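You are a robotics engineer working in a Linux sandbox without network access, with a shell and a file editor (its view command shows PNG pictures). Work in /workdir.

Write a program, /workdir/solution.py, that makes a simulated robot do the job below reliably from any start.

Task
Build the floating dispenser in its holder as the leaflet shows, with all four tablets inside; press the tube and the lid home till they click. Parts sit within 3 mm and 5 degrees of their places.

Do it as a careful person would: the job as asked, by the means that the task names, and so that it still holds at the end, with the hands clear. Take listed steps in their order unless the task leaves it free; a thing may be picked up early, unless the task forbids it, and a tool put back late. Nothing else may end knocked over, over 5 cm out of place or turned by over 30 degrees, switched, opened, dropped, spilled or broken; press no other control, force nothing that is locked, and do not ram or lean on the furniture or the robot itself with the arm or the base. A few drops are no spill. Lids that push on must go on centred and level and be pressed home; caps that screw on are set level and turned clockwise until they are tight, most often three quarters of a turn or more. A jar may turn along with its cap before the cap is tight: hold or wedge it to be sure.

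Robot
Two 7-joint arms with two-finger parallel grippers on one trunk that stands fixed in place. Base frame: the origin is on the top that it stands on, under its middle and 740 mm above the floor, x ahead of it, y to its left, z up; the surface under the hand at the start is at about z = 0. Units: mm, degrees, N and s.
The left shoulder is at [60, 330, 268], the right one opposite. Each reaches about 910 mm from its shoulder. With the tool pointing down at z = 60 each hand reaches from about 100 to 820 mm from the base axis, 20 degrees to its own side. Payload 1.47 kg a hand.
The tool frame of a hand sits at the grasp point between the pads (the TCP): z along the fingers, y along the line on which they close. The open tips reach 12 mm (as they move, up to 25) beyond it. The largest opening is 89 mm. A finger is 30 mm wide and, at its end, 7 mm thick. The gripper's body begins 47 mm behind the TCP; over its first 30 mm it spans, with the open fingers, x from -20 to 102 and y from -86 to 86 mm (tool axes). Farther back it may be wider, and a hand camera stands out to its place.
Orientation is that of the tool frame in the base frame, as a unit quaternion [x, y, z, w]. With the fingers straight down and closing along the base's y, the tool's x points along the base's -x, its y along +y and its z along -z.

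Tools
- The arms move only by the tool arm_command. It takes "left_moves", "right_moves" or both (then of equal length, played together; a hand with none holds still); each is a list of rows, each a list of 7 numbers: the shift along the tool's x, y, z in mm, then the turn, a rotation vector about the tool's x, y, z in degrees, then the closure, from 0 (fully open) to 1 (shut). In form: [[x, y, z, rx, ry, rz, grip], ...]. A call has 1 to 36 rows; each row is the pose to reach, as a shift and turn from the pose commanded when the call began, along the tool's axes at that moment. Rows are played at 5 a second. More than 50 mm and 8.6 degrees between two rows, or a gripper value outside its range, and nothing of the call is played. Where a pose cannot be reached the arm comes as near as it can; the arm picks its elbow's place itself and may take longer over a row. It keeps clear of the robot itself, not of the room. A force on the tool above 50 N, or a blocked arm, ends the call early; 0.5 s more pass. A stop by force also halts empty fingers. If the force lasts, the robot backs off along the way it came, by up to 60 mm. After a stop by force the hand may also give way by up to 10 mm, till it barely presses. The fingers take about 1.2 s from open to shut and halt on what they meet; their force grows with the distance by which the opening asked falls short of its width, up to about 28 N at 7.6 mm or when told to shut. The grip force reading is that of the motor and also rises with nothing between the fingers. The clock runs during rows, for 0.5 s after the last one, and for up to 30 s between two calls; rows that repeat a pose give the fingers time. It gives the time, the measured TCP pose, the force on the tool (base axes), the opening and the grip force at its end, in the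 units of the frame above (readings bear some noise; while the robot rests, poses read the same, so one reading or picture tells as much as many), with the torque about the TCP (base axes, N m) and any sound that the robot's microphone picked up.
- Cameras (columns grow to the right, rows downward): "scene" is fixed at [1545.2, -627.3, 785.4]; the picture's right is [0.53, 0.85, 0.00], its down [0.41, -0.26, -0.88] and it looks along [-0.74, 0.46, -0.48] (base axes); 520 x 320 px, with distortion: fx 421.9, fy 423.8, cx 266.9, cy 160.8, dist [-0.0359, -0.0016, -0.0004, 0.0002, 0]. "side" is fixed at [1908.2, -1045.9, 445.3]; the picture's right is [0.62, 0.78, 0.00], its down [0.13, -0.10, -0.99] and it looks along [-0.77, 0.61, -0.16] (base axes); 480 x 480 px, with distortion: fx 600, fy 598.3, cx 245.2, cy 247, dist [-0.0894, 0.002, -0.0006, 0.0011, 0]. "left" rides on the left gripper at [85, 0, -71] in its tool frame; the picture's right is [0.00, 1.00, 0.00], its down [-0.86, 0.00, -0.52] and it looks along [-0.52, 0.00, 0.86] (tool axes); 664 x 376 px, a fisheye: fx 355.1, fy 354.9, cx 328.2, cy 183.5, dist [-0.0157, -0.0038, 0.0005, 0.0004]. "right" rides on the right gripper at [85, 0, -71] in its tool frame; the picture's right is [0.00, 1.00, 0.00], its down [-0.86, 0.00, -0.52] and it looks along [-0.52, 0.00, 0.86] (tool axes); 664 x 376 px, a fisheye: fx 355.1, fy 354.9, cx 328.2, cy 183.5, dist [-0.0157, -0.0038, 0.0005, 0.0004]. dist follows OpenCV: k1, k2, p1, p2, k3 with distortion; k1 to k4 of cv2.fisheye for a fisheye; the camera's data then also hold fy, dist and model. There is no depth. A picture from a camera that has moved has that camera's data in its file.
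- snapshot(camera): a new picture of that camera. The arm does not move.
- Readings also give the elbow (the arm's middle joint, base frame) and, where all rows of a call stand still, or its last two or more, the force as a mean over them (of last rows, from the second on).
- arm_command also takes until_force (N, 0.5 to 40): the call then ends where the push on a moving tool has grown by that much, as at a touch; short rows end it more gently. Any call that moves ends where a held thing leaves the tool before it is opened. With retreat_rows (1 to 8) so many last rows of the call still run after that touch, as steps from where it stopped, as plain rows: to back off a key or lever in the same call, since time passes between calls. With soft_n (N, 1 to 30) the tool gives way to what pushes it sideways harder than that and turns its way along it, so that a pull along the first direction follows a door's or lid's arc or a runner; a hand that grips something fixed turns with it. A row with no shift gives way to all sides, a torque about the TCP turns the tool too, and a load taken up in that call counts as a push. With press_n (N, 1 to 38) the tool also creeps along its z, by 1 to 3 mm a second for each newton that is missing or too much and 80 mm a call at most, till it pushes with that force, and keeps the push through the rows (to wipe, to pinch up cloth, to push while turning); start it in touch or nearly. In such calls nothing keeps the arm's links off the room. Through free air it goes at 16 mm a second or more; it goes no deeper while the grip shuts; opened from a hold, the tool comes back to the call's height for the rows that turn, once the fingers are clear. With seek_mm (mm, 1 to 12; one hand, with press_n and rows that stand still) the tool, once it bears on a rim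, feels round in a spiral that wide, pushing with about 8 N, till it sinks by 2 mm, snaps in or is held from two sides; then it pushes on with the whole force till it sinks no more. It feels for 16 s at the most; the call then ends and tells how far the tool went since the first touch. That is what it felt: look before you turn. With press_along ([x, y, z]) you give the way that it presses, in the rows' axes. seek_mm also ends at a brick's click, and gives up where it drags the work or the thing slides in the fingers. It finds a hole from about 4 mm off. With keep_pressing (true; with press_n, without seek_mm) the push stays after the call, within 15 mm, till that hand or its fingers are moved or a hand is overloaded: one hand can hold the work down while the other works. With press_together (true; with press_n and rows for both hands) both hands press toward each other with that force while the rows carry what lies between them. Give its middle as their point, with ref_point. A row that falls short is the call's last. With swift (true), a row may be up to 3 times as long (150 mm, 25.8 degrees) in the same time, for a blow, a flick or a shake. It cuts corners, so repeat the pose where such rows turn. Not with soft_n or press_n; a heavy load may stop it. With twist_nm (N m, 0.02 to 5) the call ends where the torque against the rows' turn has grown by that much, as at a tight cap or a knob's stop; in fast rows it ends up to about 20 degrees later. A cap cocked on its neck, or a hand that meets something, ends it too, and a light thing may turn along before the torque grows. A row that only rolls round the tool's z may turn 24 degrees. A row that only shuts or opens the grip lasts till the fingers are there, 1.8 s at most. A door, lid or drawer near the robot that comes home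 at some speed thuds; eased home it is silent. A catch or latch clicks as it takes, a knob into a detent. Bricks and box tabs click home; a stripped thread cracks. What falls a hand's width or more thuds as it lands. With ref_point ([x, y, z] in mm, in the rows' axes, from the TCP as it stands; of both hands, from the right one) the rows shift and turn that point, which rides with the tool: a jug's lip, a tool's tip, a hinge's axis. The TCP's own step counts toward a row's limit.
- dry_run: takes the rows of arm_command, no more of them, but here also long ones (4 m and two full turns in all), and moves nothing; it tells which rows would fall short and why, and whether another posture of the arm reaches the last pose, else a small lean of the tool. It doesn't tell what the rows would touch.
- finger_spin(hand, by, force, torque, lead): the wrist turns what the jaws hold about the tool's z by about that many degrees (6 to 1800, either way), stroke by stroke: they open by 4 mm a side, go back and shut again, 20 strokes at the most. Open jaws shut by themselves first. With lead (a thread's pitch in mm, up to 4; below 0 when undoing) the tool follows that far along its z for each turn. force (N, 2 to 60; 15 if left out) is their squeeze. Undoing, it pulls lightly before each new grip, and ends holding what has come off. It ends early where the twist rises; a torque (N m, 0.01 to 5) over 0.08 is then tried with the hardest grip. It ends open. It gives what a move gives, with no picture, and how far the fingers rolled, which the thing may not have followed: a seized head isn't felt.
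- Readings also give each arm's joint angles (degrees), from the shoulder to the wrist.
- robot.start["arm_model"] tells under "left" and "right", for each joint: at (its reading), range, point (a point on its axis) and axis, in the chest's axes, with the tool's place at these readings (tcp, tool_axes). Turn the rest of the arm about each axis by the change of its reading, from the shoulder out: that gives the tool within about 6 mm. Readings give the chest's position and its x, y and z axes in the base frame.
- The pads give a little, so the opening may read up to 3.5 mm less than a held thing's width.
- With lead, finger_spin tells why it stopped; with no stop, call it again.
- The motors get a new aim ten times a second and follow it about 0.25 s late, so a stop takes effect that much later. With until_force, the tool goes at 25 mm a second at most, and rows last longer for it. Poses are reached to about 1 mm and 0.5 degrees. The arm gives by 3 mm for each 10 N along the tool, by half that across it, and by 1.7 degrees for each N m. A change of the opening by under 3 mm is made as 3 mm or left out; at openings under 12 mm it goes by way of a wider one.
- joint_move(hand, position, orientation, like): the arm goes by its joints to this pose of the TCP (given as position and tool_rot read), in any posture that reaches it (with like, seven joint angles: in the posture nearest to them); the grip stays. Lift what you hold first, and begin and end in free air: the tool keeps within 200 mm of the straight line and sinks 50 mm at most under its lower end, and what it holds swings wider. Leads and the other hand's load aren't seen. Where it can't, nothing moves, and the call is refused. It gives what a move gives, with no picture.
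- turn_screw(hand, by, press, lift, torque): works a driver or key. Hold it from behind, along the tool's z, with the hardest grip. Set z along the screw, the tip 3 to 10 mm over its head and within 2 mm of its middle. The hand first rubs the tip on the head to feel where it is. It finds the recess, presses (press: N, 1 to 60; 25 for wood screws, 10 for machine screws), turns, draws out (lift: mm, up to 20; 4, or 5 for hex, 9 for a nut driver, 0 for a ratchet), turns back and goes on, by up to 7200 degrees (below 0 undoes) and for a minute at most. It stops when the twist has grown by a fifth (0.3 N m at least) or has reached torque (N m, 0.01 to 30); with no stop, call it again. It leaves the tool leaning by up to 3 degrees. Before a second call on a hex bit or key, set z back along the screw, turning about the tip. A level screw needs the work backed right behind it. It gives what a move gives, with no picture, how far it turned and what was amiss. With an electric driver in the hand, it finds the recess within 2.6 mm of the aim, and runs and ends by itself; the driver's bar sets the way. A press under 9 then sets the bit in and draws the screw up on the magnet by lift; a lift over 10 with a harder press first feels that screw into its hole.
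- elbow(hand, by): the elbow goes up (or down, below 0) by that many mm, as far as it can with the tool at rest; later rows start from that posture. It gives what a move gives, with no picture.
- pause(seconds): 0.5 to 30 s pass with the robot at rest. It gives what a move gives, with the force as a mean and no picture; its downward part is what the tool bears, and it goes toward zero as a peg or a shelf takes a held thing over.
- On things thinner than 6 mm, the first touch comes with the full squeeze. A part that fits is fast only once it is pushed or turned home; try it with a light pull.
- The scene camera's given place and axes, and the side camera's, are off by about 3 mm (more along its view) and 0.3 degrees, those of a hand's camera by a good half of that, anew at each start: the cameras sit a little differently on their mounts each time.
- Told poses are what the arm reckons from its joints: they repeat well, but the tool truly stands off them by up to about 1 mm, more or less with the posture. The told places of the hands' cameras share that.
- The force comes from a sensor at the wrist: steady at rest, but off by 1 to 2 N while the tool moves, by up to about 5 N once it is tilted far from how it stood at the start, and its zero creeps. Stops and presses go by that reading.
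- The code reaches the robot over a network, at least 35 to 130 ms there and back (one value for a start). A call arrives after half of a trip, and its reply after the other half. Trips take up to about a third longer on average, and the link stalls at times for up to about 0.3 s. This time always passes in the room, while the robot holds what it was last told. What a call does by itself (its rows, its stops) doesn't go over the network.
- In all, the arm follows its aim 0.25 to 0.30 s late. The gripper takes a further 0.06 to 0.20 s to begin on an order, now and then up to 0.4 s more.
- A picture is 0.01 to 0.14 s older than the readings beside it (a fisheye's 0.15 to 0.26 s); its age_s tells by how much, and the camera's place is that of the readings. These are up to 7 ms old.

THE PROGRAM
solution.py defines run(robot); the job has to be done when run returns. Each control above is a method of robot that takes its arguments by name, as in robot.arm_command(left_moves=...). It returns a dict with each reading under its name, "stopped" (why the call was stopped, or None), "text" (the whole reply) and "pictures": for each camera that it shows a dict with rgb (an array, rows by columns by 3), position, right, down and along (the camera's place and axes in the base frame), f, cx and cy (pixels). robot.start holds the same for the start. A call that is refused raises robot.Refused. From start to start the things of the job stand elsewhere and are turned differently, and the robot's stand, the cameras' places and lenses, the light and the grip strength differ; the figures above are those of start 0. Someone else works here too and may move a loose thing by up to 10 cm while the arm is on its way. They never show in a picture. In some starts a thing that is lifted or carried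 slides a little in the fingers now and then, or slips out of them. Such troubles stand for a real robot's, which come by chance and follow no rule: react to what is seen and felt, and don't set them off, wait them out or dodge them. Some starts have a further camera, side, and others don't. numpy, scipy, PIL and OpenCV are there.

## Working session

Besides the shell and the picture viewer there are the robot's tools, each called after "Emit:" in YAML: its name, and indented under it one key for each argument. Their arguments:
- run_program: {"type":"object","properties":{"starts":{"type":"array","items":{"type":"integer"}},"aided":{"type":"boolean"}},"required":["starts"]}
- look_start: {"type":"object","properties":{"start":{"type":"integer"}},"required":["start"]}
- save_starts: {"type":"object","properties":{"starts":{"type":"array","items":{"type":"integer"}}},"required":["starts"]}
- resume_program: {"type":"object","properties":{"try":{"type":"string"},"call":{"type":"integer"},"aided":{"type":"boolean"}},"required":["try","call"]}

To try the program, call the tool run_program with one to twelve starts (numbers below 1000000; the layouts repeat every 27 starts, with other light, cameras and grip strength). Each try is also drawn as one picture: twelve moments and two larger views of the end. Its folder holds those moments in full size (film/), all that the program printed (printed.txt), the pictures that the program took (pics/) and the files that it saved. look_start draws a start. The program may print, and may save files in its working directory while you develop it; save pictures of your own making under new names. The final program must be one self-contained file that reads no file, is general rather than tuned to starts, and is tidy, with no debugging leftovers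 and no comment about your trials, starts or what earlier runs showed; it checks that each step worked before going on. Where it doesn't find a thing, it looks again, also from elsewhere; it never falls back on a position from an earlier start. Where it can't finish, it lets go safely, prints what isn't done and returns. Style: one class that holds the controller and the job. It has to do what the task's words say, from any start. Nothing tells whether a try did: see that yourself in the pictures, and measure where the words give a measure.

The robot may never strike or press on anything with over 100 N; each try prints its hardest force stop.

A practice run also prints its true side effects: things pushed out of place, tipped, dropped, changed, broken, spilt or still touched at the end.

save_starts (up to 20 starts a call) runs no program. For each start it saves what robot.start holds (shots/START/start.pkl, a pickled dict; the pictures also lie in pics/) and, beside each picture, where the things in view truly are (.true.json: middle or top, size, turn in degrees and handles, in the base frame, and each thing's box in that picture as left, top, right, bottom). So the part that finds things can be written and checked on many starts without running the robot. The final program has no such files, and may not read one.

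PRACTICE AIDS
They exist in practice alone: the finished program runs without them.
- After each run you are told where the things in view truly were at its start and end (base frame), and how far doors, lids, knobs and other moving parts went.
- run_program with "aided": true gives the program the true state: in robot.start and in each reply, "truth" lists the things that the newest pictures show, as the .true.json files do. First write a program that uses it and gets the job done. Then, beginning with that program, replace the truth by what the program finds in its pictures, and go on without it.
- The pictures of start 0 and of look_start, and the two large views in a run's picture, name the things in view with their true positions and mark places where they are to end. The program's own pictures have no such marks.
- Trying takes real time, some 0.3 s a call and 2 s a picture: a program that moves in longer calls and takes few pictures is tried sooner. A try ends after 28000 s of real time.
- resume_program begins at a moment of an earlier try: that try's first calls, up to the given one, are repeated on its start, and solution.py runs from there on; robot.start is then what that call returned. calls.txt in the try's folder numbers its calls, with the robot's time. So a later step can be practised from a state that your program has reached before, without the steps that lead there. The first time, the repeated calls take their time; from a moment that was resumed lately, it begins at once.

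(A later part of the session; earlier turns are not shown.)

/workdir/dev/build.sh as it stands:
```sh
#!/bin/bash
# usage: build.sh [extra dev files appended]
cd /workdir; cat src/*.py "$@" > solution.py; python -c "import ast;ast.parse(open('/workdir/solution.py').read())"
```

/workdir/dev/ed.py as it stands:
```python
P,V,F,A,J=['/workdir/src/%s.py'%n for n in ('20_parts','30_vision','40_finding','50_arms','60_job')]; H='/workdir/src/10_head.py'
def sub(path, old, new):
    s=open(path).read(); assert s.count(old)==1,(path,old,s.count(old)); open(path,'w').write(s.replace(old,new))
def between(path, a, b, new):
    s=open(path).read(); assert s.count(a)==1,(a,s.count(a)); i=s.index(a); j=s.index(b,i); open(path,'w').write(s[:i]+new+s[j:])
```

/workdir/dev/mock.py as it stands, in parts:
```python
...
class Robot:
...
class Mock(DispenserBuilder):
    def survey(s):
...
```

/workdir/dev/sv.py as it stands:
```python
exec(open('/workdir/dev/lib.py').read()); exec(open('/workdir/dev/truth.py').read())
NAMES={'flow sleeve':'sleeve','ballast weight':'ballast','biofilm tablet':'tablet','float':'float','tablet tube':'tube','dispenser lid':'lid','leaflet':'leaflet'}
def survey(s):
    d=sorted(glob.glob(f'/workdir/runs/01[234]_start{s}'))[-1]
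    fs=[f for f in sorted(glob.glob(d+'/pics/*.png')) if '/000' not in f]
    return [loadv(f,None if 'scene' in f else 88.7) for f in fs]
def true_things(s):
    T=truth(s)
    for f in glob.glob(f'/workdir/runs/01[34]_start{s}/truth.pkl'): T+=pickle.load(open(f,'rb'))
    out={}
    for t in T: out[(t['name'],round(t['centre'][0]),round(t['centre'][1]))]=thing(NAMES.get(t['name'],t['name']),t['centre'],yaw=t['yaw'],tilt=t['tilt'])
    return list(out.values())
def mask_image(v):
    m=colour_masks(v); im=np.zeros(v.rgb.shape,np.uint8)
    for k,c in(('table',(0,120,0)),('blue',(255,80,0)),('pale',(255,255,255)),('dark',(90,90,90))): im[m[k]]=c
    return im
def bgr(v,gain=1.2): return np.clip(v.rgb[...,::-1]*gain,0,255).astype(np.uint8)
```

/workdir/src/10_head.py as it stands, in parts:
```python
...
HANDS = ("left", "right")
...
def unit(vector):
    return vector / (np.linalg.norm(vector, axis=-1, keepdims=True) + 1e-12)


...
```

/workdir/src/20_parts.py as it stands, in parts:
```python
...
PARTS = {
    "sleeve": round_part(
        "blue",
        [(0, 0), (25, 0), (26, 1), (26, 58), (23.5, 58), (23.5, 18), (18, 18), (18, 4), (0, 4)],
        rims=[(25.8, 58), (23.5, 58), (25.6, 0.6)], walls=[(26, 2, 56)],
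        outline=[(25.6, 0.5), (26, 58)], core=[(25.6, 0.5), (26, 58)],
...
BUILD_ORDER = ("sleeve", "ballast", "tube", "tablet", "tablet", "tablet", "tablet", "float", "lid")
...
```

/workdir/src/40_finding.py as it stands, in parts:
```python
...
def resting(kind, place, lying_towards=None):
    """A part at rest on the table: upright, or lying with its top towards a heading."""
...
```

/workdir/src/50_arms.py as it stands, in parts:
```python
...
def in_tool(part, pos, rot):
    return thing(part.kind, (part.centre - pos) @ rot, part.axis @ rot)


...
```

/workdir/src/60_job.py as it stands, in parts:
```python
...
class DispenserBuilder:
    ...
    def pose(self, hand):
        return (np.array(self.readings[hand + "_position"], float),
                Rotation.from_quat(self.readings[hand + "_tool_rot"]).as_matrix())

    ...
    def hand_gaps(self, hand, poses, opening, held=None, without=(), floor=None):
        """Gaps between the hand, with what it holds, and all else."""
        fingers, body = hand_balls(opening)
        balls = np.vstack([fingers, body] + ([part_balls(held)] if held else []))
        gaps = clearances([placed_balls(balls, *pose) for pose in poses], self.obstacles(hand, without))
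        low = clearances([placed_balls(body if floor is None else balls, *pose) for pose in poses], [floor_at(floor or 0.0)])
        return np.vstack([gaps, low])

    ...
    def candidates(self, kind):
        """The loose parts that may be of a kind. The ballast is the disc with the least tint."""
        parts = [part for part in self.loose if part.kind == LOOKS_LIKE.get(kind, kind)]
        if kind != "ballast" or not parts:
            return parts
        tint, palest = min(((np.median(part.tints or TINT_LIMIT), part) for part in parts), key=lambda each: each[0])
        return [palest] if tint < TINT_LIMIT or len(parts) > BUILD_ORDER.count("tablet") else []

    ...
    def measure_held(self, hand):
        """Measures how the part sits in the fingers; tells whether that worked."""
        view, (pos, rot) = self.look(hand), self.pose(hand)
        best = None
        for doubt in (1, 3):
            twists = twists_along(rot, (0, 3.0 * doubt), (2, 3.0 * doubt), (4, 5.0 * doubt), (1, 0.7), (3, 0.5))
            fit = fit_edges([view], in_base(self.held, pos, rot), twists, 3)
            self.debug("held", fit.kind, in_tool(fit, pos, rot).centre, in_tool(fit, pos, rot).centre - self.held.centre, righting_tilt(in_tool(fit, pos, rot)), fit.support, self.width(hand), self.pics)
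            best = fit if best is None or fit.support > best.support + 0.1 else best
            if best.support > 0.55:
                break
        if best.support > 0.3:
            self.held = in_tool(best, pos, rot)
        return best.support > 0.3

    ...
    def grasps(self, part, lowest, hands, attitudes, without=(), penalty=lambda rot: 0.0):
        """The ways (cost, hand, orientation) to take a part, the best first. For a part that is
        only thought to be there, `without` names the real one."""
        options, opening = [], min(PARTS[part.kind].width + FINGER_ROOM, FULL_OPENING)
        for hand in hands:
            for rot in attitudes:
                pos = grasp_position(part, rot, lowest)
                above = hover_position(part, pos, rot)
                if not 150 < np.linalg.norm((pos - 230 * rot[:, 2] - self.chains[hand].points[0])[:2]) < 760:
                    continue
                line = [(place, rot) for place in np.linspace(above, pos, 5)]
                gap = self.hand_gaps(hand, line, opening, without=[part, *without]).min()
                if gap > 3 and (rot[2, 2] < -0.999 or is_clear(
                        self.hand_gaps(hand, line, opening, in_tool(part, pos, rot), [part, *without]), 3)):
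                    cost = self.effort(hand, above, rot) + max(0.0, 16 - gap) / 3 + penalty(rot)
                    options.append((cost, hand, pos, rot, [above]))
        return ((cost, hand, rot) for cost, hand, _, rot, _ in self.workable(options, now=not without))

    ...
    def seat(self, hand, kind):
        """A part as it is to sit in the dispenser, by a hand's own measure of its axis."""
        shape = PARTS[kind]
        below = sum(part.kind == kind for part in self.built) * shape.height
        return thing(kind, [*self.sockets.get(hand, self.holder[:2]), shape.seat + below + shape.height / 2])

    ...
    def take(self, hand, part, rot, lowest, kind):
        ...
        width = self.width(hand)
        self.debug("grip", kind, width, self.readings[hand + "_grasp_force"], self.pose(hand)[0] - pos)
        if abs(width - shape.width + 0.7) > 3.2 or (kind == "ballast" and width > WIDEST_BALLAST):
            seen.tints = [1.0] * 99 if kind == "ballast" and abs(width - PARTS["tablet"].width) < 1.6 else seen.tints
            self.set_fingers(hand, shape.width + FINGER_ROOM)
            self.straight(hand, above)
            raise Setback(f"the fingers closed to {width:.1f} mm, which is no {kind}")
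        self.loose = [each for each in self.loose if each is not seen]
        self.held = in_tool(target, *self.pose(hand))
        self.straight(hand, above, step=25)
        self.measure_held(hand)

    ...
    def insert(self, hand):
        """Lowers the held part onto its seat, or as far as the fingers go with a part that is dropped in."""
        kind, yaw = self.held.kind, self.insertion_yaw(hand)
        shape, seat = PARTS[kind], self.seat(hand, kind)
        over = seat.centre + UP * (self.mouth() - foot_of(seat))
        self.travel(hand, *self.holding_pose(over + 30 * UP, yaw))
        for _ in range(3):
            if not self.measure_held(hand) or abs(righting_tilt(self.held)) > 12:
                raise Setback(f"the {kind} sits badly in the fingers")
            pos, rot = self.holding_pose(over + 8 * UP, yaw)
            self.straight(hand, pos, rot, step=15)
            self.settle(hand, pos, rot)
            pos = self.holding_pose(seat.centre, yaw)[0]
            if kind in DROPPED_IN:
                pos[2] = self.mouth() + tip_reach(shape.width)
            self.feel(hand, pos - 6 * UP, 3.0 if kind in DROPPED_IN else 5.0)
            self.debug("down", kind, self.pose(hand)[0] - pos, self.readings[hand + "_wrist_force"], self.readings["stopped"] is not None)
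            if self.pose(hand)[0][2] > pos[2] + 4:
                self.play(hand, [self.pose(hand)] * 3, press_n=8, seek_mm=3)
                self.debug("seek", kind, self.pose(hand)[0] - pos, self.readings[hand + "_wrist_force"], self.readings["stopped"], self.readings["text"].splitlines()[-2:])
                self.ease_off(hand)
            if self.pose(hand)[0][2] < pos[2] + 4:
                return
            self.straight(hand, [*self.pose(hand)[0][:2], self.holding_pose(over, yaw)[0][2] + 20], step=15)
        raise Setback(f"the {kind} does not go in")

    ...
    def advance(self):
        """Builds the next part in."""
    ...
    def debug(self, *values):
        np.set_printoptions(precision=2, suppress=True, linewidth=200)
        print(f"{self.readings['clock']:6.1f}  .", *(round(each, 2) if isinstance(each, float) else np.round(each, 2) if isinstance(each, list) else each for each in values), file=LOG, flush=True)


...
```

```bash
cd /workdir && ls runs/022* | head -30; ls runs | tail -20; grep -n "" runs/022_start108/log.txt | sed -n 1,70p | cut -c1-220
```

```text
runs/022_start108:
calls.txt
film
film.png
log.txt
pics
pics.txt
printed.txt
solution.py

runs/022_start111:
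calls.txt
film
film.png
log.txt
pics
pics.txt
printed.txt
solution.py

runs/022_start112:
calls.txt
film
film.png
log.txt
pics
pics.txt
printed.txt
solution.py

018_start3
018_start4
018_start5
018_start6
018_start9
019_start12
020_start3
021_start6
022_start108
022_start111
022_start112
022_start114
022_start115
022_start116
022_start117
022_start118
022_start119
022_start120
022_start121
022_start122
1:   9.0 s  holder at [595. -20.], 8 parts in sight
2:  37.6  . calibrated left [598.85 -20.23  -0.15] [ 0.77  0.05 -0.56 -0.07 -0.07 -0.03] 3
3:  58.7  . calibrated right [599.3  -19.8   -0.22] [-0.62  0.56 -4.74 -0.03  0.   -0.  ] 3
4: 104.2  . locate sleeve [ 680.13 -200.84   29.  ] [-0.2  -0.44  0.  ] 0.0 0.86 0.73 True [] 0.0 18
5: 110.6  . grip sleeve 51.8 27.3 [0.17 0.04 0.19]
6: 111.9  . held sleeve [-0.18 -0.26 30.4 ] [-0.31 -0.37  0.9 ] -0.03 0.58 51.8 19
7: 114.0  . held sleeve [ 0.03 -0.56 30.3 ] [ 0.21 -0.3  -0.11] -0.18 0.7 51.8 20
8: 122.3  . down sleeve [-0.14  0.08 -0.8 ] [0.1 0.2 0.5] True
9: 129.1  . inspect right sleeve [598.75 -19.37  41.  ] 0.9 sleeve 1 21 True
10: 129.1 s  the sleeve is in
11: 131.5  . locate tablet [335.15 -99.04   8.  ] [ 0.66 -0.25  0.  ] 0.0 0.45 0.86 True [0.26 0.28] 0.0 22
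12: 138.9  . grip ballast 33.3 28.1 [ 0.05 -0.16 -0.12]
13: 140.6  . held ballast [-3.02 -0.53 22.57] [-2.83 -0.45  0.27] 0.06 0.95 33.3 23
14: 143.2  . held ballast [-2.74 -0.54 22.25] [ 0.28 -0.02 -0.32] 0.27 0.91 33.3 24
15: 150.6  . down ballast [ 0.72  0.26 -0.22] [0.2 0.5 0.2] True
16: 155.9  . inspect right sleeve [600.48 -19.98  41.  ] 0.98 ballast 2 25 True
17: 155.9 s  the ballast is in
18: 158.3  . locate tube [ 496.83 -148.87   27.3 ] [-0.49  0.47  0.  ] 85.0 0.81 0.95 True [] 0.46 26
19: 161.6  . locate tube [ 496.85 -149.96   27.3 ] [-0.42  0.37  0.  ] 85.0 0.9 0.95 True [] 0.65 27
20: 168.8  . grip tube 44.5 27.5 [-0.42 -0.16  0.98]
21: 170.3  . held tube [27.1  -0.42 30.46] [0.08 0.01 0.67] 54.88 0.9 44.5 28
22: 176.5  . held tube [23.84 -0.02 29.53] [-3.25  0.4  -0.93] 57.15 0.62 44.5 29
23: 189.4  . locate tube [ 474.45 -173.27   62.5 ] [-0.3   0.71  0.  ] 0.0 0.73 0.96 True [0. 0.] 1.0 30
24: 196.9  . grip tube 44.5 27.0 [ 0.15  0.47 -0.49]
25: 198.6  . held tube [ 0.74 -0.42 35.5 ] [ 0.58 -0.81 -0.9 ] -0.56 0.51 44.5 31
26: 198.6  . held tube [ 0.7  -0.39 35.56] [ 0.55 -0.78 -0.84] -0.54 0.5 44.5 31
27: 203.0  . held tube [ 0.03 -0.45 36.93] [-0.71 -0.03  1.43] 0.02 0.68 44.5 32
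28: 209.7  . down tube [-0.15  0.01  0.27] [-0.3  0.3  0.4] True
29: 211.4  . press 16 [602.1 -20.  129.9] [-4.4 -3.5 15.8] False
30: 213.1  . heard : snap
31: 213.1  . press 22 [603.  -19.5 128.7] [-7.5 -4.8 21.6] True
32: 214.8  . eased [601.1 -20.1 128.8] [1.1 0.  2.5] True
33: 219.8  . inspect right tube [598.99 -20.01  93.  ] 0.67 tube 3 33 True
34: 219.8 s  the tube is in
35: 222.5  . locate tablet [437.14 -13.54   8.  ] [-0.52  0.58  0.  ] 0.0 0.77 0.96 True [0.53 0.51] 0.0 34
36: 229.9  . grip tablet 35.2 26.3 [0.46 0.04 0.54]
37: 231.4  . held tablet [-0.33 -0.6  23.52] [ 0.19 -0.76 -0.28] -0.09 0.77 35.2 35
38: 235.0  . held tablet [-0.89 -0.74 23.42] [-0.56 -0.14 -0.1 ] -0.11 0.74 35.2 36
39: 242.7  . down tablet [ 1.25  0.17 -0.26] [-0.5 -0.2  0.5] True
40: 245.5  . heard : thud
41: 248.3  . inspect right tube [599.12 -19.74  93.  ] 0.62 tablet 4 37 True 4.3 [0.57]
42: 248.3 s  the tablet is in
43: 260.3  . inspect left tube [598.57 -20.27  93.  ] 0.56 tablet 4 38 True 6.55 [0.55]
44: 264.8  . locate tablet [616.78  93.12   8.  ] [-0.51 -0.04  0.  ] 0.0 0.79 0.96 True [0.54 0.51] 0.0 39
45: 272.0  . grip tablet 35.2 28.0 [ 0.52 -0.12 -0.06]
46: 273.5  . held tablet [-1.12  0.14 23.7 ] [-0.8   0.42  0.5 ] 0.55 0.71 35.2 40
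47: 276.8  . held tablet [-1.    0.22 23.  ] [ 0.13  0.08 -0.7 ] 0.47 0.75 35.2 41
48: 284.4  . down tablet [ 0.21 -0.31  0.34] [-0.6 -0.6  0.6] True
49: 287.2  . heard : thud
50: 290.4  . inspect left tube [598.7  -20.13  93.  ] 0.65 tablet 5 42 True -3.95 [0.55]
51: 290.4 s  the tablet is in
52: 296.6  . locate tablet [672.77  22.32   8.  ] [-0.29  0.    0.  ] 0.0 0.66 0.92 True [0.53 0.51] 0.0 43
53: 296.6 s  setback: the tablet can't be taken where it is
54: 300.3  . locate tablet [672.67  22.3    8.  ] [-0.28  0.27  0.  ] 0.0 0.72 0.91 True [0.53 0.53] 0.0 44
55: 305.7  . locate tablet [672.66  21.84   8.  ] [-0.67 -0.21  0.  ] 0.0 0.85 0.9 True [0.54 0.53] 0.0 45
56: 313.1  . grip tablet 35.5 28.6 [0.18 6.1  0.39]
57: 314.8  . held tablet [ 2.45  5.87 23.85] [4.12 0.31 2.27] 0.78 0.26 35.5 46
58: 314.8  . held tablet [15.41  5.1   5.37] [ 17.08  -0.45 -16.2 ] 13.51 0.29 35.5 46
59: 322.5  . held tablet [ 0.98  4.91 21.07] [ 2.65 -0.65 -0.51] 5.28 0.19 35.5 47
60: 322.5  . held tablet [-12.52   5.36  24.92] [-10.85  -0.19   3.34] 41.26 0.35 35.5 47
61: 327.6 s  setback: the tablet did not come down on the table
62: 338.4  . held tablet [-11.49   5.38  26.45] [1.04 0.02 1.52] 34.16 0.28 35.5 48
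63: 338.4  . held tablet [-2.54  4.99 17.99] [ 9.99 -0.38 -6.93] 36.42 0.29 35.5 48
64: 343.8 s  setback: the tablet did not come down on the table
65: 348.9  . held tablet [-8.08  4.22 23.7 ] [ 4.44 -1.15 -1.23] 34.05 0.3 35.5 49
66: 348.9  . held tablet [-2.99  5.09 18.36] [ 9.53 -0.28 -6.56] 36.57 0.32 35.5 49
67: 354.3 s  setback: the tablet did not come down on the table
68: 371.0  . held tablet [-5.9   3.7  21.18] [ 2.18 -0.52 -2.51] 35.83 0.32 35.5 50
69: 371.0  . held tablet [-4.08  4.14 19.42] [ 4.   -0.07 -4.28] 36.28 0.28 35.5 50
70: 375.6 s  setback: the tablet did not come down on the table
```

```bash
cd /workdir && grep -h "inspect" runs/022_start*/log.txt | grep " tablet " | cut -c1-200 | awk '{print}' | head -60; cat dev/mock.py; cat dev/mockall.sh; cat dev/mock2.py; cat dev/rl.py; cat dev/pv.py
```

```text
 248.3  . inspect right tube [599.12 -19.74  93.  ] 0.62 tablet 4 37 True 4.3 [0.57]
 260.3  . inspect left tube [598.57 -20.27  93.  ] 0.56 tablet 4 38 True 6.55 [0.55]
 290.4  . inspect left tube [598.7  -20.13  93.  ] 0.65 tablet 5 42 True -3.95 [0.55]
 499.8  . inspect right tube [599.15 -19.67  93.  ] 0.65 tablet 5 61 True -0.2 [0.58]
 534.9  . inspect right tube [598.95 -19.39  93.  ] 0.82 tablet 6 65 True -1.7 [0.57]
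 563.2  . inspect right tube [599.22 -19.15  93.  ] 0.65 tablet 7 69 True 0.05 [0.57]
 235.9  . inspect right tube [330.02  50.51  93.  ] 0.75 tablet 4 34 True 3.55 [0.43]
 264.0  . inspect right tube [330.46  50.72  93.  ] 0.5 tablet 5 38 True -0.2 [0.45]
 298.3  . inspect right tube [329.26  50.77  93.  ] 0.56 tablet 6 42 True -3.95 [0.48]
 324.5  . inspect right tube [329.23  51.1   93.  ] 0.8 tablet 7 46 True -3.7 [0.41]
 338.7  . inspect left tube [330.38  49.6   93.  ] 0.62 tablet 7 47 True -0.7 [0.51]
 295.5  . inspect left tube [279.53  49.83  93.  ] 0.56 tablet 4 40 True 4.05 [0.56]
 322.9  . inspect left tube [279.85  49.89  93.  ] 0.89 tablet 5 44 True -2.45 [0.56]
 355.0  . inspect left tube [279.46  50.24  93.  ] 0.63 tablet 6 48 True 0.05 [0.55]
 367.2  . inspect right tube [280.74  49.73  93.  ] 0.8 tablet 6 49 True 0.8 [0.57]
 396.1  . inspect right tube [280.41  49.69  93.  ] 0.93 tablet 7 53 True 2.05 [0.56]
 435.2  . inspect left tube [279.99  49.78  93.  ] 0.94 tablet 7 57 True -0.2 [0.53]
 231.8  . inspect right tube [ 330.54 -150.74   93.  ] 0.95 tablet 4 32 True -0.2 [0.52]
 272.9  . inspect right tube [ 330.86 -150.75   93.  ] 0.98 tablet 5 38 True -3.45 [0.51]
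 327.8  . inspect right tube [ 330.02 -150.39   93.  ] 0.94 tablet 5 45 True -4.7 [0.5]
 355.6  . inspect right tube [ 330.03 -149.97   93.  ] 0.97 tablet 6 49 True -4.7 [0.52]
 658.4  . inspect right tube [ 329.77 -150.35   93.  ] 0.98 tablet 6 104 True -4.95 [0.53]
 190.1  . inspect right tube [501.13 -20.33  93.  ] 0.5 tablet 4 29 True 5.8 [0.48]
 219.1  . inspect right tube [500.44 -18.45  93.  ] 0.65 tablet 5 33 True -1.45 [0.51]
 231.2  . inspect left tube [500.27 -20.45  93.  ] 0.67 tablet 5 34 True -2.7 [0.47]
 254.9  . inspect left tube [500.12 -21.05  93.  ] 0.87 tablet 6 38 True -0.2 [0.49]
 294.2  . inspect right tube [500.09 -19.57  93.  ] 0.5 tablet 6 43 True -0.95 [0.49]
 324.1  . inspect right tube [500.07 -18.49  93.  ] 0.56 tablet 7 47 True -0.95 [0.47]
 244.2  . inspect left tube [329.41  49.95  93.  ] 0.98 tablet 4 32 True 3.05 [0.53]
 272.9  . inspect left tube [329.46  50.38  93.  ] 0.96 tablet 5 36 True -0.45 [0.55]
 305.2  . inspect left tube [329.5   49.78  93.  ] 0.83 tablet 6 40 True 1.05 [0.53]
 362.3  . inspect left tube [329.15  50.23  93.  ] 0.99 tablet 7 48 True -1.95 [0.5]
 221.7  . inspect left tube [598.7  -20.65  93.  ] 0.5 tablet 4 30 True 0.3 [0.4]
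 233.2  . inspect right tube [598.68 -20.42  93.  ] 0.58 tablet 4 31 True -1.7 [0.4]
 276.2  . inspect right tube [599.44 -20.54  93.  ] 0.53 tablet 5 37 True -0.2 [0.43]
 313.8  . inspect left tube [598.71 -19.89  93.  ] 0.58 tablet 5 42 True 0.8 [0.4]
 342.7  . inspect left tube [598.68 -19.89  93.  ] 0.72 tablet 6 46 True -1.2 [0.43]
 381.5  . inspect right tube [599.49 -20.59  93.  ] 0.59 tablet 6 51 True 0.55 [0.45]
 408.5  . inspect right tube [599.79 -20.7   93.  ] 0.56 tablet 7 55 True 0.05 [0.41]
 247.0  . inspect left tube [ 280.43 -148.84   93.  ] 0.68 tablet 4 31 True 5.55 [0.56]
 261.3  . inspect right tube [ 279.62 -149.05   93.  ] 0.51 tablet 4 32 True 2.8 [0.59]
 322.3  . inspect left tube [ 280.16 -149.14   93.  ] 0.78 tablet 5 38 True -0.45 [0.56]
 380.8  . inspect left tube [ 280.23 -149.17   93.  ] 0.9 tablet 6 46 True 1.8 [0.56]
 421.9  . inspect right tube [ 280.42 -149.1    93.  ] 0.67 tablet 6 51 True -3.2 [0.57]
 453.7  . inspect right tube [ 280.48 -149.03   93.  ] 0.83 tablet 7 55 True -1.45 [0.54]
 219.0  . inspect left tube [ 330.65 -149.88   93.  ] 0.58 tablet 4 30 True 1.05 [0.57]
 243.1  . inspect left tube [ 330.26 -150.27   93.  ] 0.59 tablet 5 34 True 0.05 [0.5]
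 257.6  . inspect right tube [ 329.48 -149.82   93.  ] 0.6 tablet 5 35 True 0.05 [0.54]
 284.3  . inspect right tube [ 329.8  -149.74   93.  ] 0.58 tablet 6 39 True -1.95 [0.57]
 298.9  . inspect left tube [ 330.88 -150.15   93.  ] 0.71 tablet 6 40 True -0.45 [0.55]
 339.1  . inspect left tube [ 330.94 -149.69   93.  ] 0.75 tablet 7 46 True -3.2 [0.51]
 352.4  . inspect right tube [ 329.71 -149.91   93.  ] 0.6 tablet 7 47 True -1.95 [0.54]
 225.8  . inspect right tube [279.93 -49.83  93.  ] 0.81 tablet 4 33 True 1.05 [0.56]
 253.6  . inspect right tube [280.42 -49.88  93.  ] 0.8 tablet 5 37 True 0.3 [0.57]
 267.0  . inspect left tube [278.83 -49.62  93.  ] 0.55 tablet 5 38 True -1.45 [0.57]
 294.2  . inspect left tube [279.24 -50.07  93.  ] 0.53 tablet 6 42 True -0.2 [0.58]
 325.8  . inspect left tube [279.72 -50.02  93.  ] 0.53 tablet 7 46 True -1.45 [0.54]
 361.0  . inspect right tube [280.27 -50.38  93.  ] 0.6 tablet 7 51 True -0.45 [0.53]
 225.3  . inspect right tube [ 330.49 -100.12   93.  ] 0.83 tablet 4 33 True 5.8 [0.46]
 253.1  . inspect right tube [330.94 -99.87  93.  ] 0.72 tablet 5 37 True 0.05 [0.48]
# offline planner check: kinematics + true places, no vision
import os; os.chdir('/tmp')
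exec(open('/workdir/dev/sv.py').read())
ROOMS=pickle.load(open('/workdir/dev/rooms.pkl','rb'))
class Robot:
    class Refused(Exception): pass
    def __init__(s,n):
        s.start=start(n%27); s.st=dict(s.start); s.ch={h:arm_chain(s.start['arm_model'][h],s.start) for h in HANDS}; s.rows=0; s.calls=0; s.jm=0
    def reply(s,h,pos,rot,q):
        s.st=dict(s.st); s.st.update({h+'_position':pos.tolist(),h+'_tool_rot':Rotation.from_matrix(rot).as_quat().tolist(),h+'_joint angles':q.tolist(),'stopped':None,'text':''}); s.calls+=1; return s.st
    def arm_command(s,**k):
        h='left' if 'left_moves' in k else 'right'; p=np.array(s.st[h+'_position']); R=Rotation.from_quat(s.st[h+'_tool_rot']).as_matrix(); q=np.array(s.st[h+'_joint angles'],float); last=np.zeros(7)
        for r in np.array(k[h+'_moves']):
            assert np.linalg.norm(r[:3]-last[:3])<=50 and np.linalg.norm(turn_between(turn(last[3:6]),turn(r[3:6])))<=8.6,(r,last)
            last=r; P,Q=p+R@r[:3],R@turn(r[3:6]); q2=follow(s.ch[h],q,P,Q)
            if q2 is None: print('   UNREACH',h,P,q)
            else: q=q2
            s.st['clock']+=.2
        s.st['clock']+=.6; s.st[h+'_gripper_width']=89*(1-r[6]) if r[6]<1 else s.w
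        st=s.reply(h,P,Q,q)
        if 'press_n' in k: st['text']='heard: snap'
        return st
    def joint_move(s,hand,position,orientation,like):
        s.jm+=1; s.st['clock']+=2
        return s.reply(hand,np.array(position),Rotation.from_quat(orientation).as_matrix(),np.array(like))
class Mock(DispenserBuilder):
    def survey(s):
        H,L,W=ROOMS[s.n]; s.holder=H; s.furniture=furniture(H,L,W)
        f=f'/tmp/table{s.n}.npy'
        if not os.path.exists(f): np.save(f,cv2.convexHull(GROUND[ground_maps(survey(s.n)[:4])['table']>0].astype(np.float32)))
        s.table=np.load(f)
        for h in HANDS:
            p,R=np.array([250,190*SIDE[h],375.]),attitude(0,-31); s.joint_move(h,p,R,natural_posture(s.chains[h],h,p,R))
        for t in true_things(s.n):
            if t.kind in PARTS and all(np.linalg.norm(t.centre-o.centre)>15 for o in s.loose):
                p=resting(LOOKS_LIKE.get(t.kind,t.kind),t.centre,t.yaw+180 if t.kind=='tube' else None); p.tints=[float(t.kind=='tablet')]; p.match=1; s.loose.append(p)
        for h in HANDS: s.choose_parking(h)
        for h in HANDS: s.park(h)
    def rearrangement(s,part):
        s.gone=[part]; return super().rearrangement(part)
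    def look(s,h): return None
    def locate(s,h,part): return part
    def measure_held(s,h): return True
    def search(s,k): assert s.candidates(k),k
    def take(s,h,part,rot,lowest,kind):
        s.robot.w=PARTS[kind].width-.5; y,t=yaw_and_tilt(rot); s.tr.append(f'{kind[:3]}{h[0].upper()}'+(f'{t:+.0f}' if abs(t)>1 else '')); super().take(h,part,rot,lowest,kind)
    def feel(s,h,pos,force,rot=None):
        if force==6: return super().feel(h,pos,force)
        super().feel(h,pos+UP*(10 if force==4 else 6),force); return True
    def route(s,hand,pos,rot):
        r=super().route(hand,pos,rot)
        if r is None and traceback.extract_stack()[-2].name=='travel':
            chain,angles=s.chains[hand],s.angles(hand); b,e=polar(chain,hand,*s.pose(hand)),polar(chain,hand,pos,rot)
            print(' FAIL',hand,s.held and s.held.kind,b.round(),e.round(),angles.round(),natural_posture(chain,hand,pos,rot).round(),[f.name for f in traceback.extract_stack()][-4:-2])
        return r
import traceback
def fit_holder_and_mount(v,h): return h,np.zeros(6)
def fit_edges(v,p,*a): return thing(p.kind,p.centre,p.axis,support=1)
def is_seated(v,p): return True
def stack_height(v,p): return 0
def tints(v,p): return []
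Mock.pics=0
if __name__=='__main__':
  for n in [int(a) for a in sys.argv[1:]] or range(1,28):
    r=Robot(n); m=Mock(r); m.n=n; m.tr=[]; t=time.time()
    try: m.run()
    except AssertionError as e: print('ASSERT',e,[(p.kind,p.centre.round()) for p in m.gone])
    print(n,f'{time.time()-t:.0f}s clock {r.st["clock"]:.0f} calls {r.calls} jm {r.jm}',*m.tr,flush=True)
cd /workdir; (python dev/mock.py $(seq 1 13) > /tmp/m1.txt 2>&1 &  python dev/mock.py $(seq 14 27) > /tmp/m2.txt 2>&1; wait); cat /tmp/m1.txt /tmp/m2.txt | grep -v '^Done' | cut -c1-230
# one part of a layout is moved at random; can the planner build it in?
__name__='x'; exec(open('/workdir/dev/mock.py').read())
def case(seed,verbose=False,dry=False):
    rng=np.random.default_rng(seed); n=seed%27 or 27; r=Robot(n); m=Mock(r); m.n=n; m.tr=[]; m.survey(); m.calibrated=set(HANDS); m.sockets={h:m.holder[:2] for h in HANDS}
    idx=rng.choice([0,1,2,2,2,3,6,7,8]); kind=BUILD_ORDER[idx]
    for k in BUILD_ORDER[:idx]:
        c=m.candidates(k); p=c[rng.integers(len(c))]; m.loose=[x for x in m.loose if x is not p]; m.built.append(m.seat('left',k))
    c=m.candidates(kind); p=c[rng.integers(len(c))]
    if kind=='tablet': m.loose=[x for x in m.loose if x is p or x.kind!='tablet']
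    for _ in range(200):
        q=thing(p.kind,p.centre+rng.uniform(40,100)*level(rng.uniform(0,360)),turn([0,0,rng.uniform(-30,30)])@p.axis)
        if m.is_open_table(q.centre,5) and clearances([part_balls(q)],m.obstacles('left',[p])+m.obstacles('right',[p])).min()>12 and all(np.linalg.norm((q.centre-o.centre)[:2])>PARTS[o.kind].radius+PARTS[q.kind].radius+10 for o in m.loose if o is not p): break
    p.centre,p.axis=q.centre,q.axis; S=[c.points[0] for c in m.chains.values()]
    desc=f'{seed} L{n} {kind} {p.centre[:2].round()} h{heading(p.axis):.0f} r{[round(np.hypot(*(p.centre-s)[:2])) for s in S]}'
    if dry: return m,p
    m.note=lambda t:None; why=[]
    for attempt in range(5):
        try: m.advance(); break
        except Setback as e: why.append(str(e)); m.setbacks+=1
        except AssertionError: why.append('LOST'); break
    else: why.append('LOST')
    if why or len(m.tr)>2: print(desc,m.tr,why,flush=True)
if 'run' in sys.argv:
    for seed in range(int(sys.argv[2]),int(sys.argv[3])): case(seed)
# run-log helpers
import os,re; os.chdir('/tmp')
exec(open('/workdir/dev/sv.py').read())
def runview(run,i):
    L=open(f'/workdir/runs/{run}/pics.txt').read().splitlines()[i].split()
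    return loadv([f for f in sorted(glob.glob(f'/workdir/runs/{run}/pics/*.png')) if '/000' not in f][i],float(L[2]),np.array(L[3:],float))
def vec(s): return np.array(s.split(),float)
def inspects(pattern):
    for d in sorted(glob.glob(f'/workdir/runs/{pattern}')):
        run=os.path.basename(d)
        if not os.path.exists(d+'/log.txt'): continue
        for l in open(d+'/log.txt'):
            m=re.search(r'inspect (\w+) (\w+) \[(.*?)\] (\S+) (\w+) (\d+) (\d+)',l)
            if m: yield run,int(m[7]),int(m[6]),vec(m[3])
def crop(v,c,half,scale=3,gain=1.5):
    u=project(v,c); M=np.array([[scale,0,scale*(half-u[0])],[0,scale,scale*(half-u[1])]])
    return cv2.warpAffine(np.clip(v.rgb[...,::-1]*gain,0,255).astype(np.uint8),M,(int(2*half*scale),)*2,flags=cv2.INTER_CUBIC)
# pv.py run idx idx ... : tiles raw pictures
exec(open('/workdir/dev/rl.py').read())
ims=[]; run=None
for a in sys.argv[1:]:
    if not a.isdigit(): run=a; continue
    im=bgr(runview(run,int(a)),1.3); cv2.putText(im,f'{run[4:]} #{a}',(5,20),0,.6,(0,255,255),2); ims.append(im)
tile(ims,2 if len(ims)<=6 else 3,size=None if len(ims)<=6 else (470,266))
```

```bash
cd /workdir && grep -n "" runs/022_start108/log.txt | sed -n 70,110p | cut -c1-200; echo; sed -n '30,200p' runs/022_start114/log.txt | cut -c1-190
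```

```text
70: 375.6 s  setback: the tablet did not come down on the table
71: 378.8  . held tablet [-7.68  3.89 23.4 ] [-1.78  0.19  2.22] 36.64 0.31 35.2 51
72: 378.8  . held tablet [ 7.56  3.66 13.14] [13.45 -0.04 -8.05] 56.4 0.28 35.2 51
73: 383.3 s  setback: the tablet did not come down on the table
74: 386.9  . held tablet [-7.42  3.93 22.75] [ 0.26  0.04 -0.65] 36.89 0.37 35.2 52
75: 386.9  . held tablet [-8.82  3.69 24.08] [-1.14 -0.2   0.68] 35.53 0.4 35.2 52
76: 391.4 s  setback: the tablet did not come down on the table
77: 395.8  . held tablet [-7.74  3.87 23.25] [-0.32 -0.06  0.49] 36.95 0.41 35.2 53
78: 395.8  . held tablet [ 3.73  3.94 14.75] [11.15  0.01 -8.  ] 50.97 0.24 35.2 53
79: 400.5 s  setback: the tablet did not come down on the table
80: 407.1  . held tablet [-9.04  4.02 20.51] [-1.3   0.15 -2.74] 44.09 0.29 35.2 54
81: 407.1  . held tablet [ 1.15  4.02 11.13] [  8.89   0.15 -12.11] 41.97 0.31 35.2 54
82: 411.8 s  setback: the tablet did not come down on the table
83: 415.5  . held tablet [-9.68  3.92 19.25] [-1.94  0.05 -4.  ] 39.75 0.34 35.2 55
84: 415.5  . held tablet [2.45 4.01 8.99] [ 10.19   0.13 -14.26] 40.31 0.37 35.2 55
85: 419.8 s  setback: the tablet did not come down on the table
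86: 430.9  . held tablet [-12.46   3.86  15.03] [-2.79 -0.06 -4.22] 38.24 0.26 35.2 56
87: 430.9  . held tablet [3.29 3.27 6.17] [ 12.96  -0.65 -13.08] 23.17 0.31 35.2 56
88: 447.1  . locate tablet [736.04  -0.51   8.  ] [0.82 0.82 0.  ] 0.0 0.82 0.96 True [0.51 0.51] 0.0 57
89: 462.3  . locate tablet [736.24  -1.05   8.  ] [-0.74  0.42  0.  ] 0.0 0.69 0.96 True [0.53 0.51] 0.0 58
90: 469.9  . grip tablet 35.2 27.9 [ 0.04 -0.17  0.43]
91: 471.4  . held tablet [-3.5   0.17 23.  ] [0.04 0.41 0.59] -13.67 0.82 35.2 59
92: 474.3  . held tablet [-3.    0.27 22.88] [ 0.49  0.1  -0.12] -13.53 0.81 35.2 60
93: 499.8  . inspect right tube [599.15 -19.67  93.  ] 0.65 tablet 5 61 True -0.2 [0.58]
94: 505.2  . locate tablet [ 549.72 -225.31    8.  ] [0.13 0.84 0.  ] 0.0 0.74 0.96 True [0.54 1.  ] 1.0 62
95: 512.4  . grip tablet 35.5 27.8 [ 0.28  0.21 -0.06]
96: 513.9  . held tablet [ 0.43 -0.28 23.47] [ 0.17 -0.44  0.27] 0.4 0.73 35.5 63
97: 521.0  . held tablet [ 0.68 -0.75 22.99] [ 0.25 -0.47 -0.48] 0.21 0.74 35.5 64
98: 528.9  . down tablet [ 0.33  0.55 -0.16] [-0.2 -0.3  0.2] True
99: 534.9  . inspect right tube [598.95 -19.39  93.  ] 0.82 tablet 6 65 True -1.7 [0.57]
100: 534.9 s  the tablet is in
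101: 538.2  . locate tablet [407.6  -94.34   8.  ] [-0.21  0.37  0.  ] 0.0 0.75 0.95 True [0.55 0.51] 0.0 66
102: 545.4  . grip tablet 35.5 27.5 [0.4  0.24 0.54]
103: 546.8  . held tablet [-0.22 -0.53 23.35] [ 0.21 -0.24 -0.45] -0.22 0.73 35.5 67
104: 552.6  . held tablet [ 0.43 -0.15 22.1 ] [ 0.66  0.38 -1.25] -0.07 0.73 35.5 68
105: 557.9  . down tablet [ 0.66  0.06 -0.36] [-0.2 -0.5  0.6] True
106: 563.2  . inspect right tube [599.22 -19.15  93.  ] 0.65 tablet 7 69 True 0.05 [0.57]
107: 563.2 s  the tablet is in
108: 567.4  . locate lid [ 685.89 -116.53    8.5 ] [0.07 0.84 0.  ] 0.0 0.52 0.83 True [] 0.0 70
109: 574.9  . grip lid 52.8 27.6 [-0.59  0.23 -0.28]
110: 576.6  . held lid [-0.96 -0.32 17.19] [-0.82 -0.85  0.79] -0.63 0.74 52.8 71

 177.1  . locate tube [320.63  48.9   62.5 ] [1.02 0.04 0.  ] 0.0 0.68 0.87 True [0. 0.] 1.0 25
 184.5  . grip tube 43.9 27.7 [-0.43  0.2  -0.19]
 186.1  . held tube [-0.15  0.45 37.18] [0.21 0.28 0.48] 0.09 0.76 43.9 26
 189.6  . held tube [ 0.55  0.59 37.48] [0.7  0.15 0.3 ] 0.13 0.69 43.6 27
 193.9  . down tube [0.28 0.42 0.12] [ 0.1 -0.2  0.4] True
 195.6  . press 16 [ 332.  -150.2  130.3] [-3.6 -2.1 14.8] False
 197.2  . heard : snap
 197.2  . press 22 [ 332.2 -150.   128.8] [-7.2 -2.7 21.9] True
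 198.9  . eased [ 330.8 -150.7  129.2] [-0.6 -0.1  2.9] True
 204.2  . inspect right tube [ 330.33 -150.6    93.  ] 0.99 tube 3 28 True
 204.2 s  the tube is in
 208.3  . locate tablet [451.15 -88.26   8.  ] [ 0.42 -0.35  0.  ] 0.0 0.82 0.96 True [0.43 0.43] 0.0 29
 215.3  . grip tablet 35.6 28.1 [ 0.45 -0.14  0.44]
 216.7  . held tablet [ 0.69  0.19 23.3 ] [ 0.41  0.56 -0.4 ] 1.12 0.69 35.6 30
 221.1  . held tablet [ 0.1   0.36 24.35] [-0.59  0.17  1.05] 0.7 0.68 35.6 31
 225.3  . down tablet [ 0.68  0.01 -0.46] [-0.3 -0.2  0.6] True
 228.0  . heard : thud
 231.8  . inspect right tube [ 330.54 -150.74   93.  ] 0.95 tablet 4 32 True -0.2 [0.52]
 231.8 s  the tablet is in
 233.9  . locate tablet [ 389.71 -303.81    8.  ] [ 0.33 -0.15  0.  ] 0.0 0.74 0.96 True [0.47 0.36] 0.0 33
 241.0  . grip tablet 35.3 27.5 [ 0.69 -0.09 -0.06]
 242.4  . held tablet [ 0.88  0.55 23.1 ] [ 0.69  1.21 -0.1 ] 1.42 0.7 35.3 34
 244.1  . slip None [ 388.6 -303.6  215.9] 23.0
 244.1 s  setback: the tablet slipped out of the fingers
 245.7  . heard : thud
 249.9  . locate tablet [416.34  26.96   8.  ] [ 0.56 -0.35  0.  ] 0.0 0.75 0.96 True [0.43 0.38] 0.0 35
 257.0  . grip tablet 35.3 26.9 [ 0.66 -0.06  0.14]
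 258.4  . held tablet [ 1.1   0.59 23.59] [0.59 1.08 0.19] 1.02 0.66 35.3 36
 262.0  . held tablet [ 0.31  0.71 24.18] [-0.79  0.11  0.59] 0.35 0.73 35.3 37
 266.3  . down tablet [ 0.2   0.28 -0.36] [-0.3 -0.3  0.3] True
 272.9  . inspect right tube [ 330.86 -150.75   93.  ] 0.98 tablet 5 38 True -3.45 [0.51]
 272.9 s  the tablet is in
 277.1  . locate tablet [ 111.39 -422.02    8.  ] [-0.9   0.55  0.  ] 0.0 0.9 0.96 True [0.45 0.43] 0.0 39
 281.1  . locate tablet [ 110.79 -422.29    8.  ] [-0.37  1.54  0.  ] 0.0 0.94 0.8 True [0.46 0.45] 0.0 40
 288.3  . grip tablet 36.0 28.3 [ 0.1  -0.49 -0.06]
 289.9  . held tablet [10.25  0.47 22.25] [-0.53  0.5   0.98] 42.62 0.58 36.0 41
 289.9 s  setback: there is no room to put the tablet down
 301.6  . held tablet [10.23  0.11 21.47] [-0.02 -0.36 -0.78] 42.67 0.71 35.6 42
 314.0  . locate tablet [ 275.87 -575.54   18.  ] [0.74 0.52 0.  ] 90.0 0.76 0.86 True [0.55 1.  ] 1.0 43
 320.2  . locate tablet [ 276.6  -574.75   18.  ] [0.72 0.79 0.  ] 90.0 0.82 0.38 False [0.55 1.  ] 1.0 44
 320.2 s  setback: the tablet is not where or as it was seen
 327.8  . inspect right tube [ 330.02 -150.39   93.  ] 0.94 tablet 5 45 True -4.7 [0.5]
 332.9  . locate tablet [ 379.65 -303.56    8.  ] [0.39 0.43 0.  ] 0.0 0.72 0.96 True [0.44 0.42] 0.0 46
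 340.0  . grip tablet 35.6 27.2 [ 0.35 -0.44 -0.36]
 341.4  . held tablet [-0.11 -0.04 23.05] [ 0.21 -0.56  0.15] 0.37 0.74 35.6 47
 345.9  . held tablet [-0.13  0.15 24.77] [-0.02  0.19  1.72] 0.24 0.67 35.3 48
 349.1  . down tablet [ 0.23  0.72 -0.46] [-0.5 -0.3  0.4] True
 355.6  . inspect right tube [ 330.03 -149.97   93.  ] 0.97 tablet 6 49 True -4.7 [0.52]
 355.6 s  the tablet is in
 483.6 s  setback: the tablet is not where or as it was seen
 499.5  . locate tablet [ 275.86 -575.77   18.  ] [0.76 0.67 0.  ] 90.0 0.79 0.84 True [0.56 0.47] 0.0 70
 499.5 s  setback: the tablet is not where or as it was seen
 504.1  . locate tablet [ 276.39 -575.84   18.  ] [ 1.37 -0.57  0.  ] 90.0 0.64 0.81 True [0.62 0.56] 0.0 71
 510.2  . locate tablet [ 276.5  -575.13   18.  ] [0.12 0.71 0.  ] 90.0 0.82 0.36 False [0.62 0.56] 0.0 72
 510.2 s  setback: the tablet is not where or as it was seen
 516.9  . locate tablet [ 276.05 -575.75   18.  ] [0.58 0.56 0.  ] 90.0 0.75 0.88 True [0.56 0.6 ] 0.0 74
 521.9  . locate tablet [ 276.15 -574.8    18.  ] [0.1  0.95 0.  ] 90.0 0.83 0.37 False [0.56 0.6 ] 0.0 75
 521.9 s  setback: the tablet is not where or as it was seen
 529.5  . locate tablet [ 275.92 -576.05   18.  ] [0.62 0.48 0.  ] 90.0 0.79 0.82 True [0.57 0.59] 0.0 77
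 535.3  . locate tablet [ 276.25 -574.99   18.  ] [0.34 1.06 0.  ] 90.0 0.82 0.36 False [0.57 0.59] 0.0 78
 535.3 s  setback: the tablet is not where or as it was seen
 543.6  . locate tablet [ 275.98 -575.47   18.  ] [0.56 0.64 0.  ] 90.0 0.77 0.85 True [0.56 0.61] 0.0 80
 548.2  . locate tablet [ 276.04 -574.8    18.  ] [0.06 0.66 0.  ] 90.0 0.81 0.38 False [0.56 0.61] 0.0 81
 548.2 s  setback: the tablet is not where or as it was seen
 557.5  . locate tablet [ 276.16 -576.14   18.  ] [-0.13  0.12  0.  ] 90.0 0.6 0.65 False [0.6] 0.0 83
 561.7 s  setback: the tablet is not where or as it was seen
 586.7  . locate tablet [ 275.52 -575.51   18.  ] [1.06 0.71 0.  ] 90.0 0.78 0.79 True [0.57 0.5 ] 0.0 90
 586.7 s  setback: the tablet is not where or as it was seen
 589.4  . locate tablet [ 275.56 -575.47   18.  ] [0.68 0.46 0.  ] 90.0 0.76 0.87 True [0.56 0.57] 0.0 91
 594.2  . locate tablet [ 276.59 -574.86   18.  ] [1.03 0.61 0.  ] 90.0 0.86 0.4 False [0.56 0.57] 0.0 92
 594.2 s  setback: the tablet is not where or as it was seen
 607.7  . locate tablet [ 276.82 -575.49   18.  ] [ 1.19 -0.09  0.  ] 90.0 0.76 0.29 False [0.6] 0.0 95
 627.1  . locate tablet [ 277.27 -573.84    8.  ] [-1.36 -0.1   0.  ] 0.0 0.32 0.84 True [0.45 0.45] 0.0 100
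 634.3  . grip tablet 36.7 27.5 [-0.07 -0.16  0.24]
 635.8  . held tablet [ 3.84 -0.08 23.99] [ 3.99 -0.04  0.49] -0.9 0.28 36.7 101
 635.8  . held tablet [ 5.92 -0.67 21.56] [ 6.07 -0.62 -1.94] 1.25 0.33 36.7 101
 640.9  . held tablet [ 3.81 -0.3  24.08] [ 3.96 -0.25  0.58] -3.3 0.26 36.7 102
 640.9  . held tablet [ 8.03 -0.38 19.8 ] [ 8.18 -0.33 -3.7 ] 2.37 0.24 36.7 102
 640.9 s  setback: the tablet sits badly in the fingers
 648.2  . held tablet [ 4.67 -0.16 23.47] [ 4.83 -0.12 -0.03] -2.96 0.24 36.7 103
 648.2  . held tablet [ 0.31  0.06 15.84] [ 0.46  0.1  -7.66] -22.73 0.25 36.7 103
 658.4  . inspect right tube [ 329.77 -150.35   93.  ] 0.98 tablet 6 104 True -4.95 [0.53]
 661.8  . locate tablet [346.74  45.23   8.  ] [-3.26 -4.77  0.  ] 0.12 0.15 0.38 False [1. 1.] 1.0 105
 661.8 s  setback: the tablet is not where or as it was seen
```

```bash
cd /workdir && awk '$0 ~ /30[0-9]\.|31[0-9]\./' runs/022_start108/calls.txt | cut -c1-260 | head -30; head -3 runs/022_start108/calls.txt | cut -c1-200; python dev/pv.py 022_start108 45 46
```

```text
191 300.3 s arm_command
192 300.5 s snapshot
193 304.6 s arm_command
194 305.7 s joint_move
195 305.8 s snapshot
196 307.2 s arm_command
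197 311.3 s arm_command
198 313.1 s arm_command
199 314.8 s arm_command
200 315.0 s snapshot
1 1.1 s arm_command
2 2.4 s arm_command
3 3.6 s joint_move
```

View /workdir/dev/a.png

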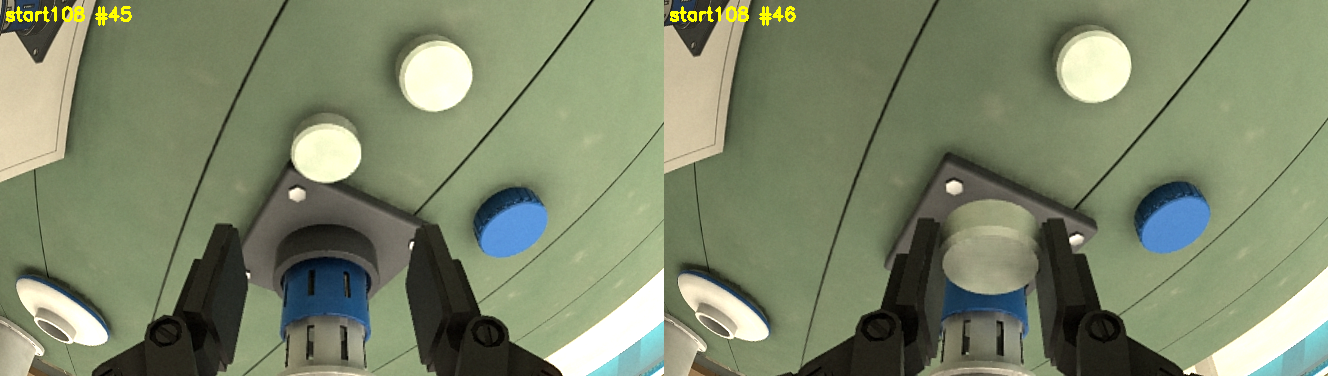

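```bash
cd /workdir && cat > /tmp/e1.py <<'EOF'
exec(open('/workdir/dev/ed.py').read())
sub(J,'''self.readings["stopped"], self.readings["text"].splitlines()[-2:])''','''self.readings["stopped"], self.readings["text"].splitlines()[-2][:200])''')
sub(J,'''np.round(each, 2) if isinstance(each, list) else each for each in values''','''np.round(each, 2) if isinstance(each, list) and not any(isinstance(x, str) for x in each) else each for each in values''')
sub(J,'''                gap = self.hand_gaps(hand, line, opening, without=[part, *without]).min()
                if gap > 3 and''','''                gap = min(self.hand_gaps(hand, line, opening, without=[part, *without]).min(),
                          self.hand_gaps(hand, line[-1:], PARTS[part.kind].width, without=[part, *without]).min() + 1.5)
                if gap > 3 and''')
sub(J,'''        self.held = in_tool(target, *self.pose(hand))
''','''        self.held = in_tool(target, *self.pose(hand))
        self.held.centre[1], self.held.axis = 0.0, unit(self.held.axis * [1, 0, 1])
''')
sub(J,'''            best = fit if best is None or fit.support > best.support + 0.1 else best
''','''            best = fit if best is None or fit.support > max(best.support + 0.1, 0.42) else best
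''')
EOF
python /tmp/e1.py && bash dev/build.sh && cat > dev/mock3.py <<'EOF'
# mock3.py layout index x y [heading]: the next part stands at a given place
import sys; ARGS=sys.argv[1:]
__name__='x'; exec(open('/workdir/dev/mock.py').read())
def scene(n,idx,x,y,h=None):
    r=Robot(n); m=Mock(r); m.n=n; m.tr=[]; m.survey(); m.calibrated=set(HANDS); m.sockets={h:m.holder[:2] for h in HANDS}
    kind=BUILD_ORDER[idx]
    for k in BUILD_ORDER[:idx]:
        c=m.candidates(k); p=c[0]; m.loose=[x for x in m.loose if x is not p]; m.built.append(m.seat('left',k))
    p=m.candidates(kind)[0]
    if kind=='tablet': m.loose=[x for x in m.loose if x is p or x.kind!='tablet']
    q=resting(p.kind,[x,y],h); p.centre,p.axis=q.centre,q.axis
    return m,p
def play(m):
    for attempt in range(8):
        try: m.advance(); break
        except Setback as e:
            print('  setback',e,m.tr); m.setbacks+=1; m.slack=min(m.slack+10*isinstance(e,Cramped),30)
    print(m.tr)
if ARGS and ARGS[0].isdigit():
    m,p=scene(int(ARGS[0]),int(ARGS[1]),*map(float,ARGS[2:])); play(m)
EOF
python dev/mock3.py 6 5 111 -422; python dev/mock3.py 27 5 672.7 22.3
```

```text
['tabR+42', 'tabR']
['tabL']
```

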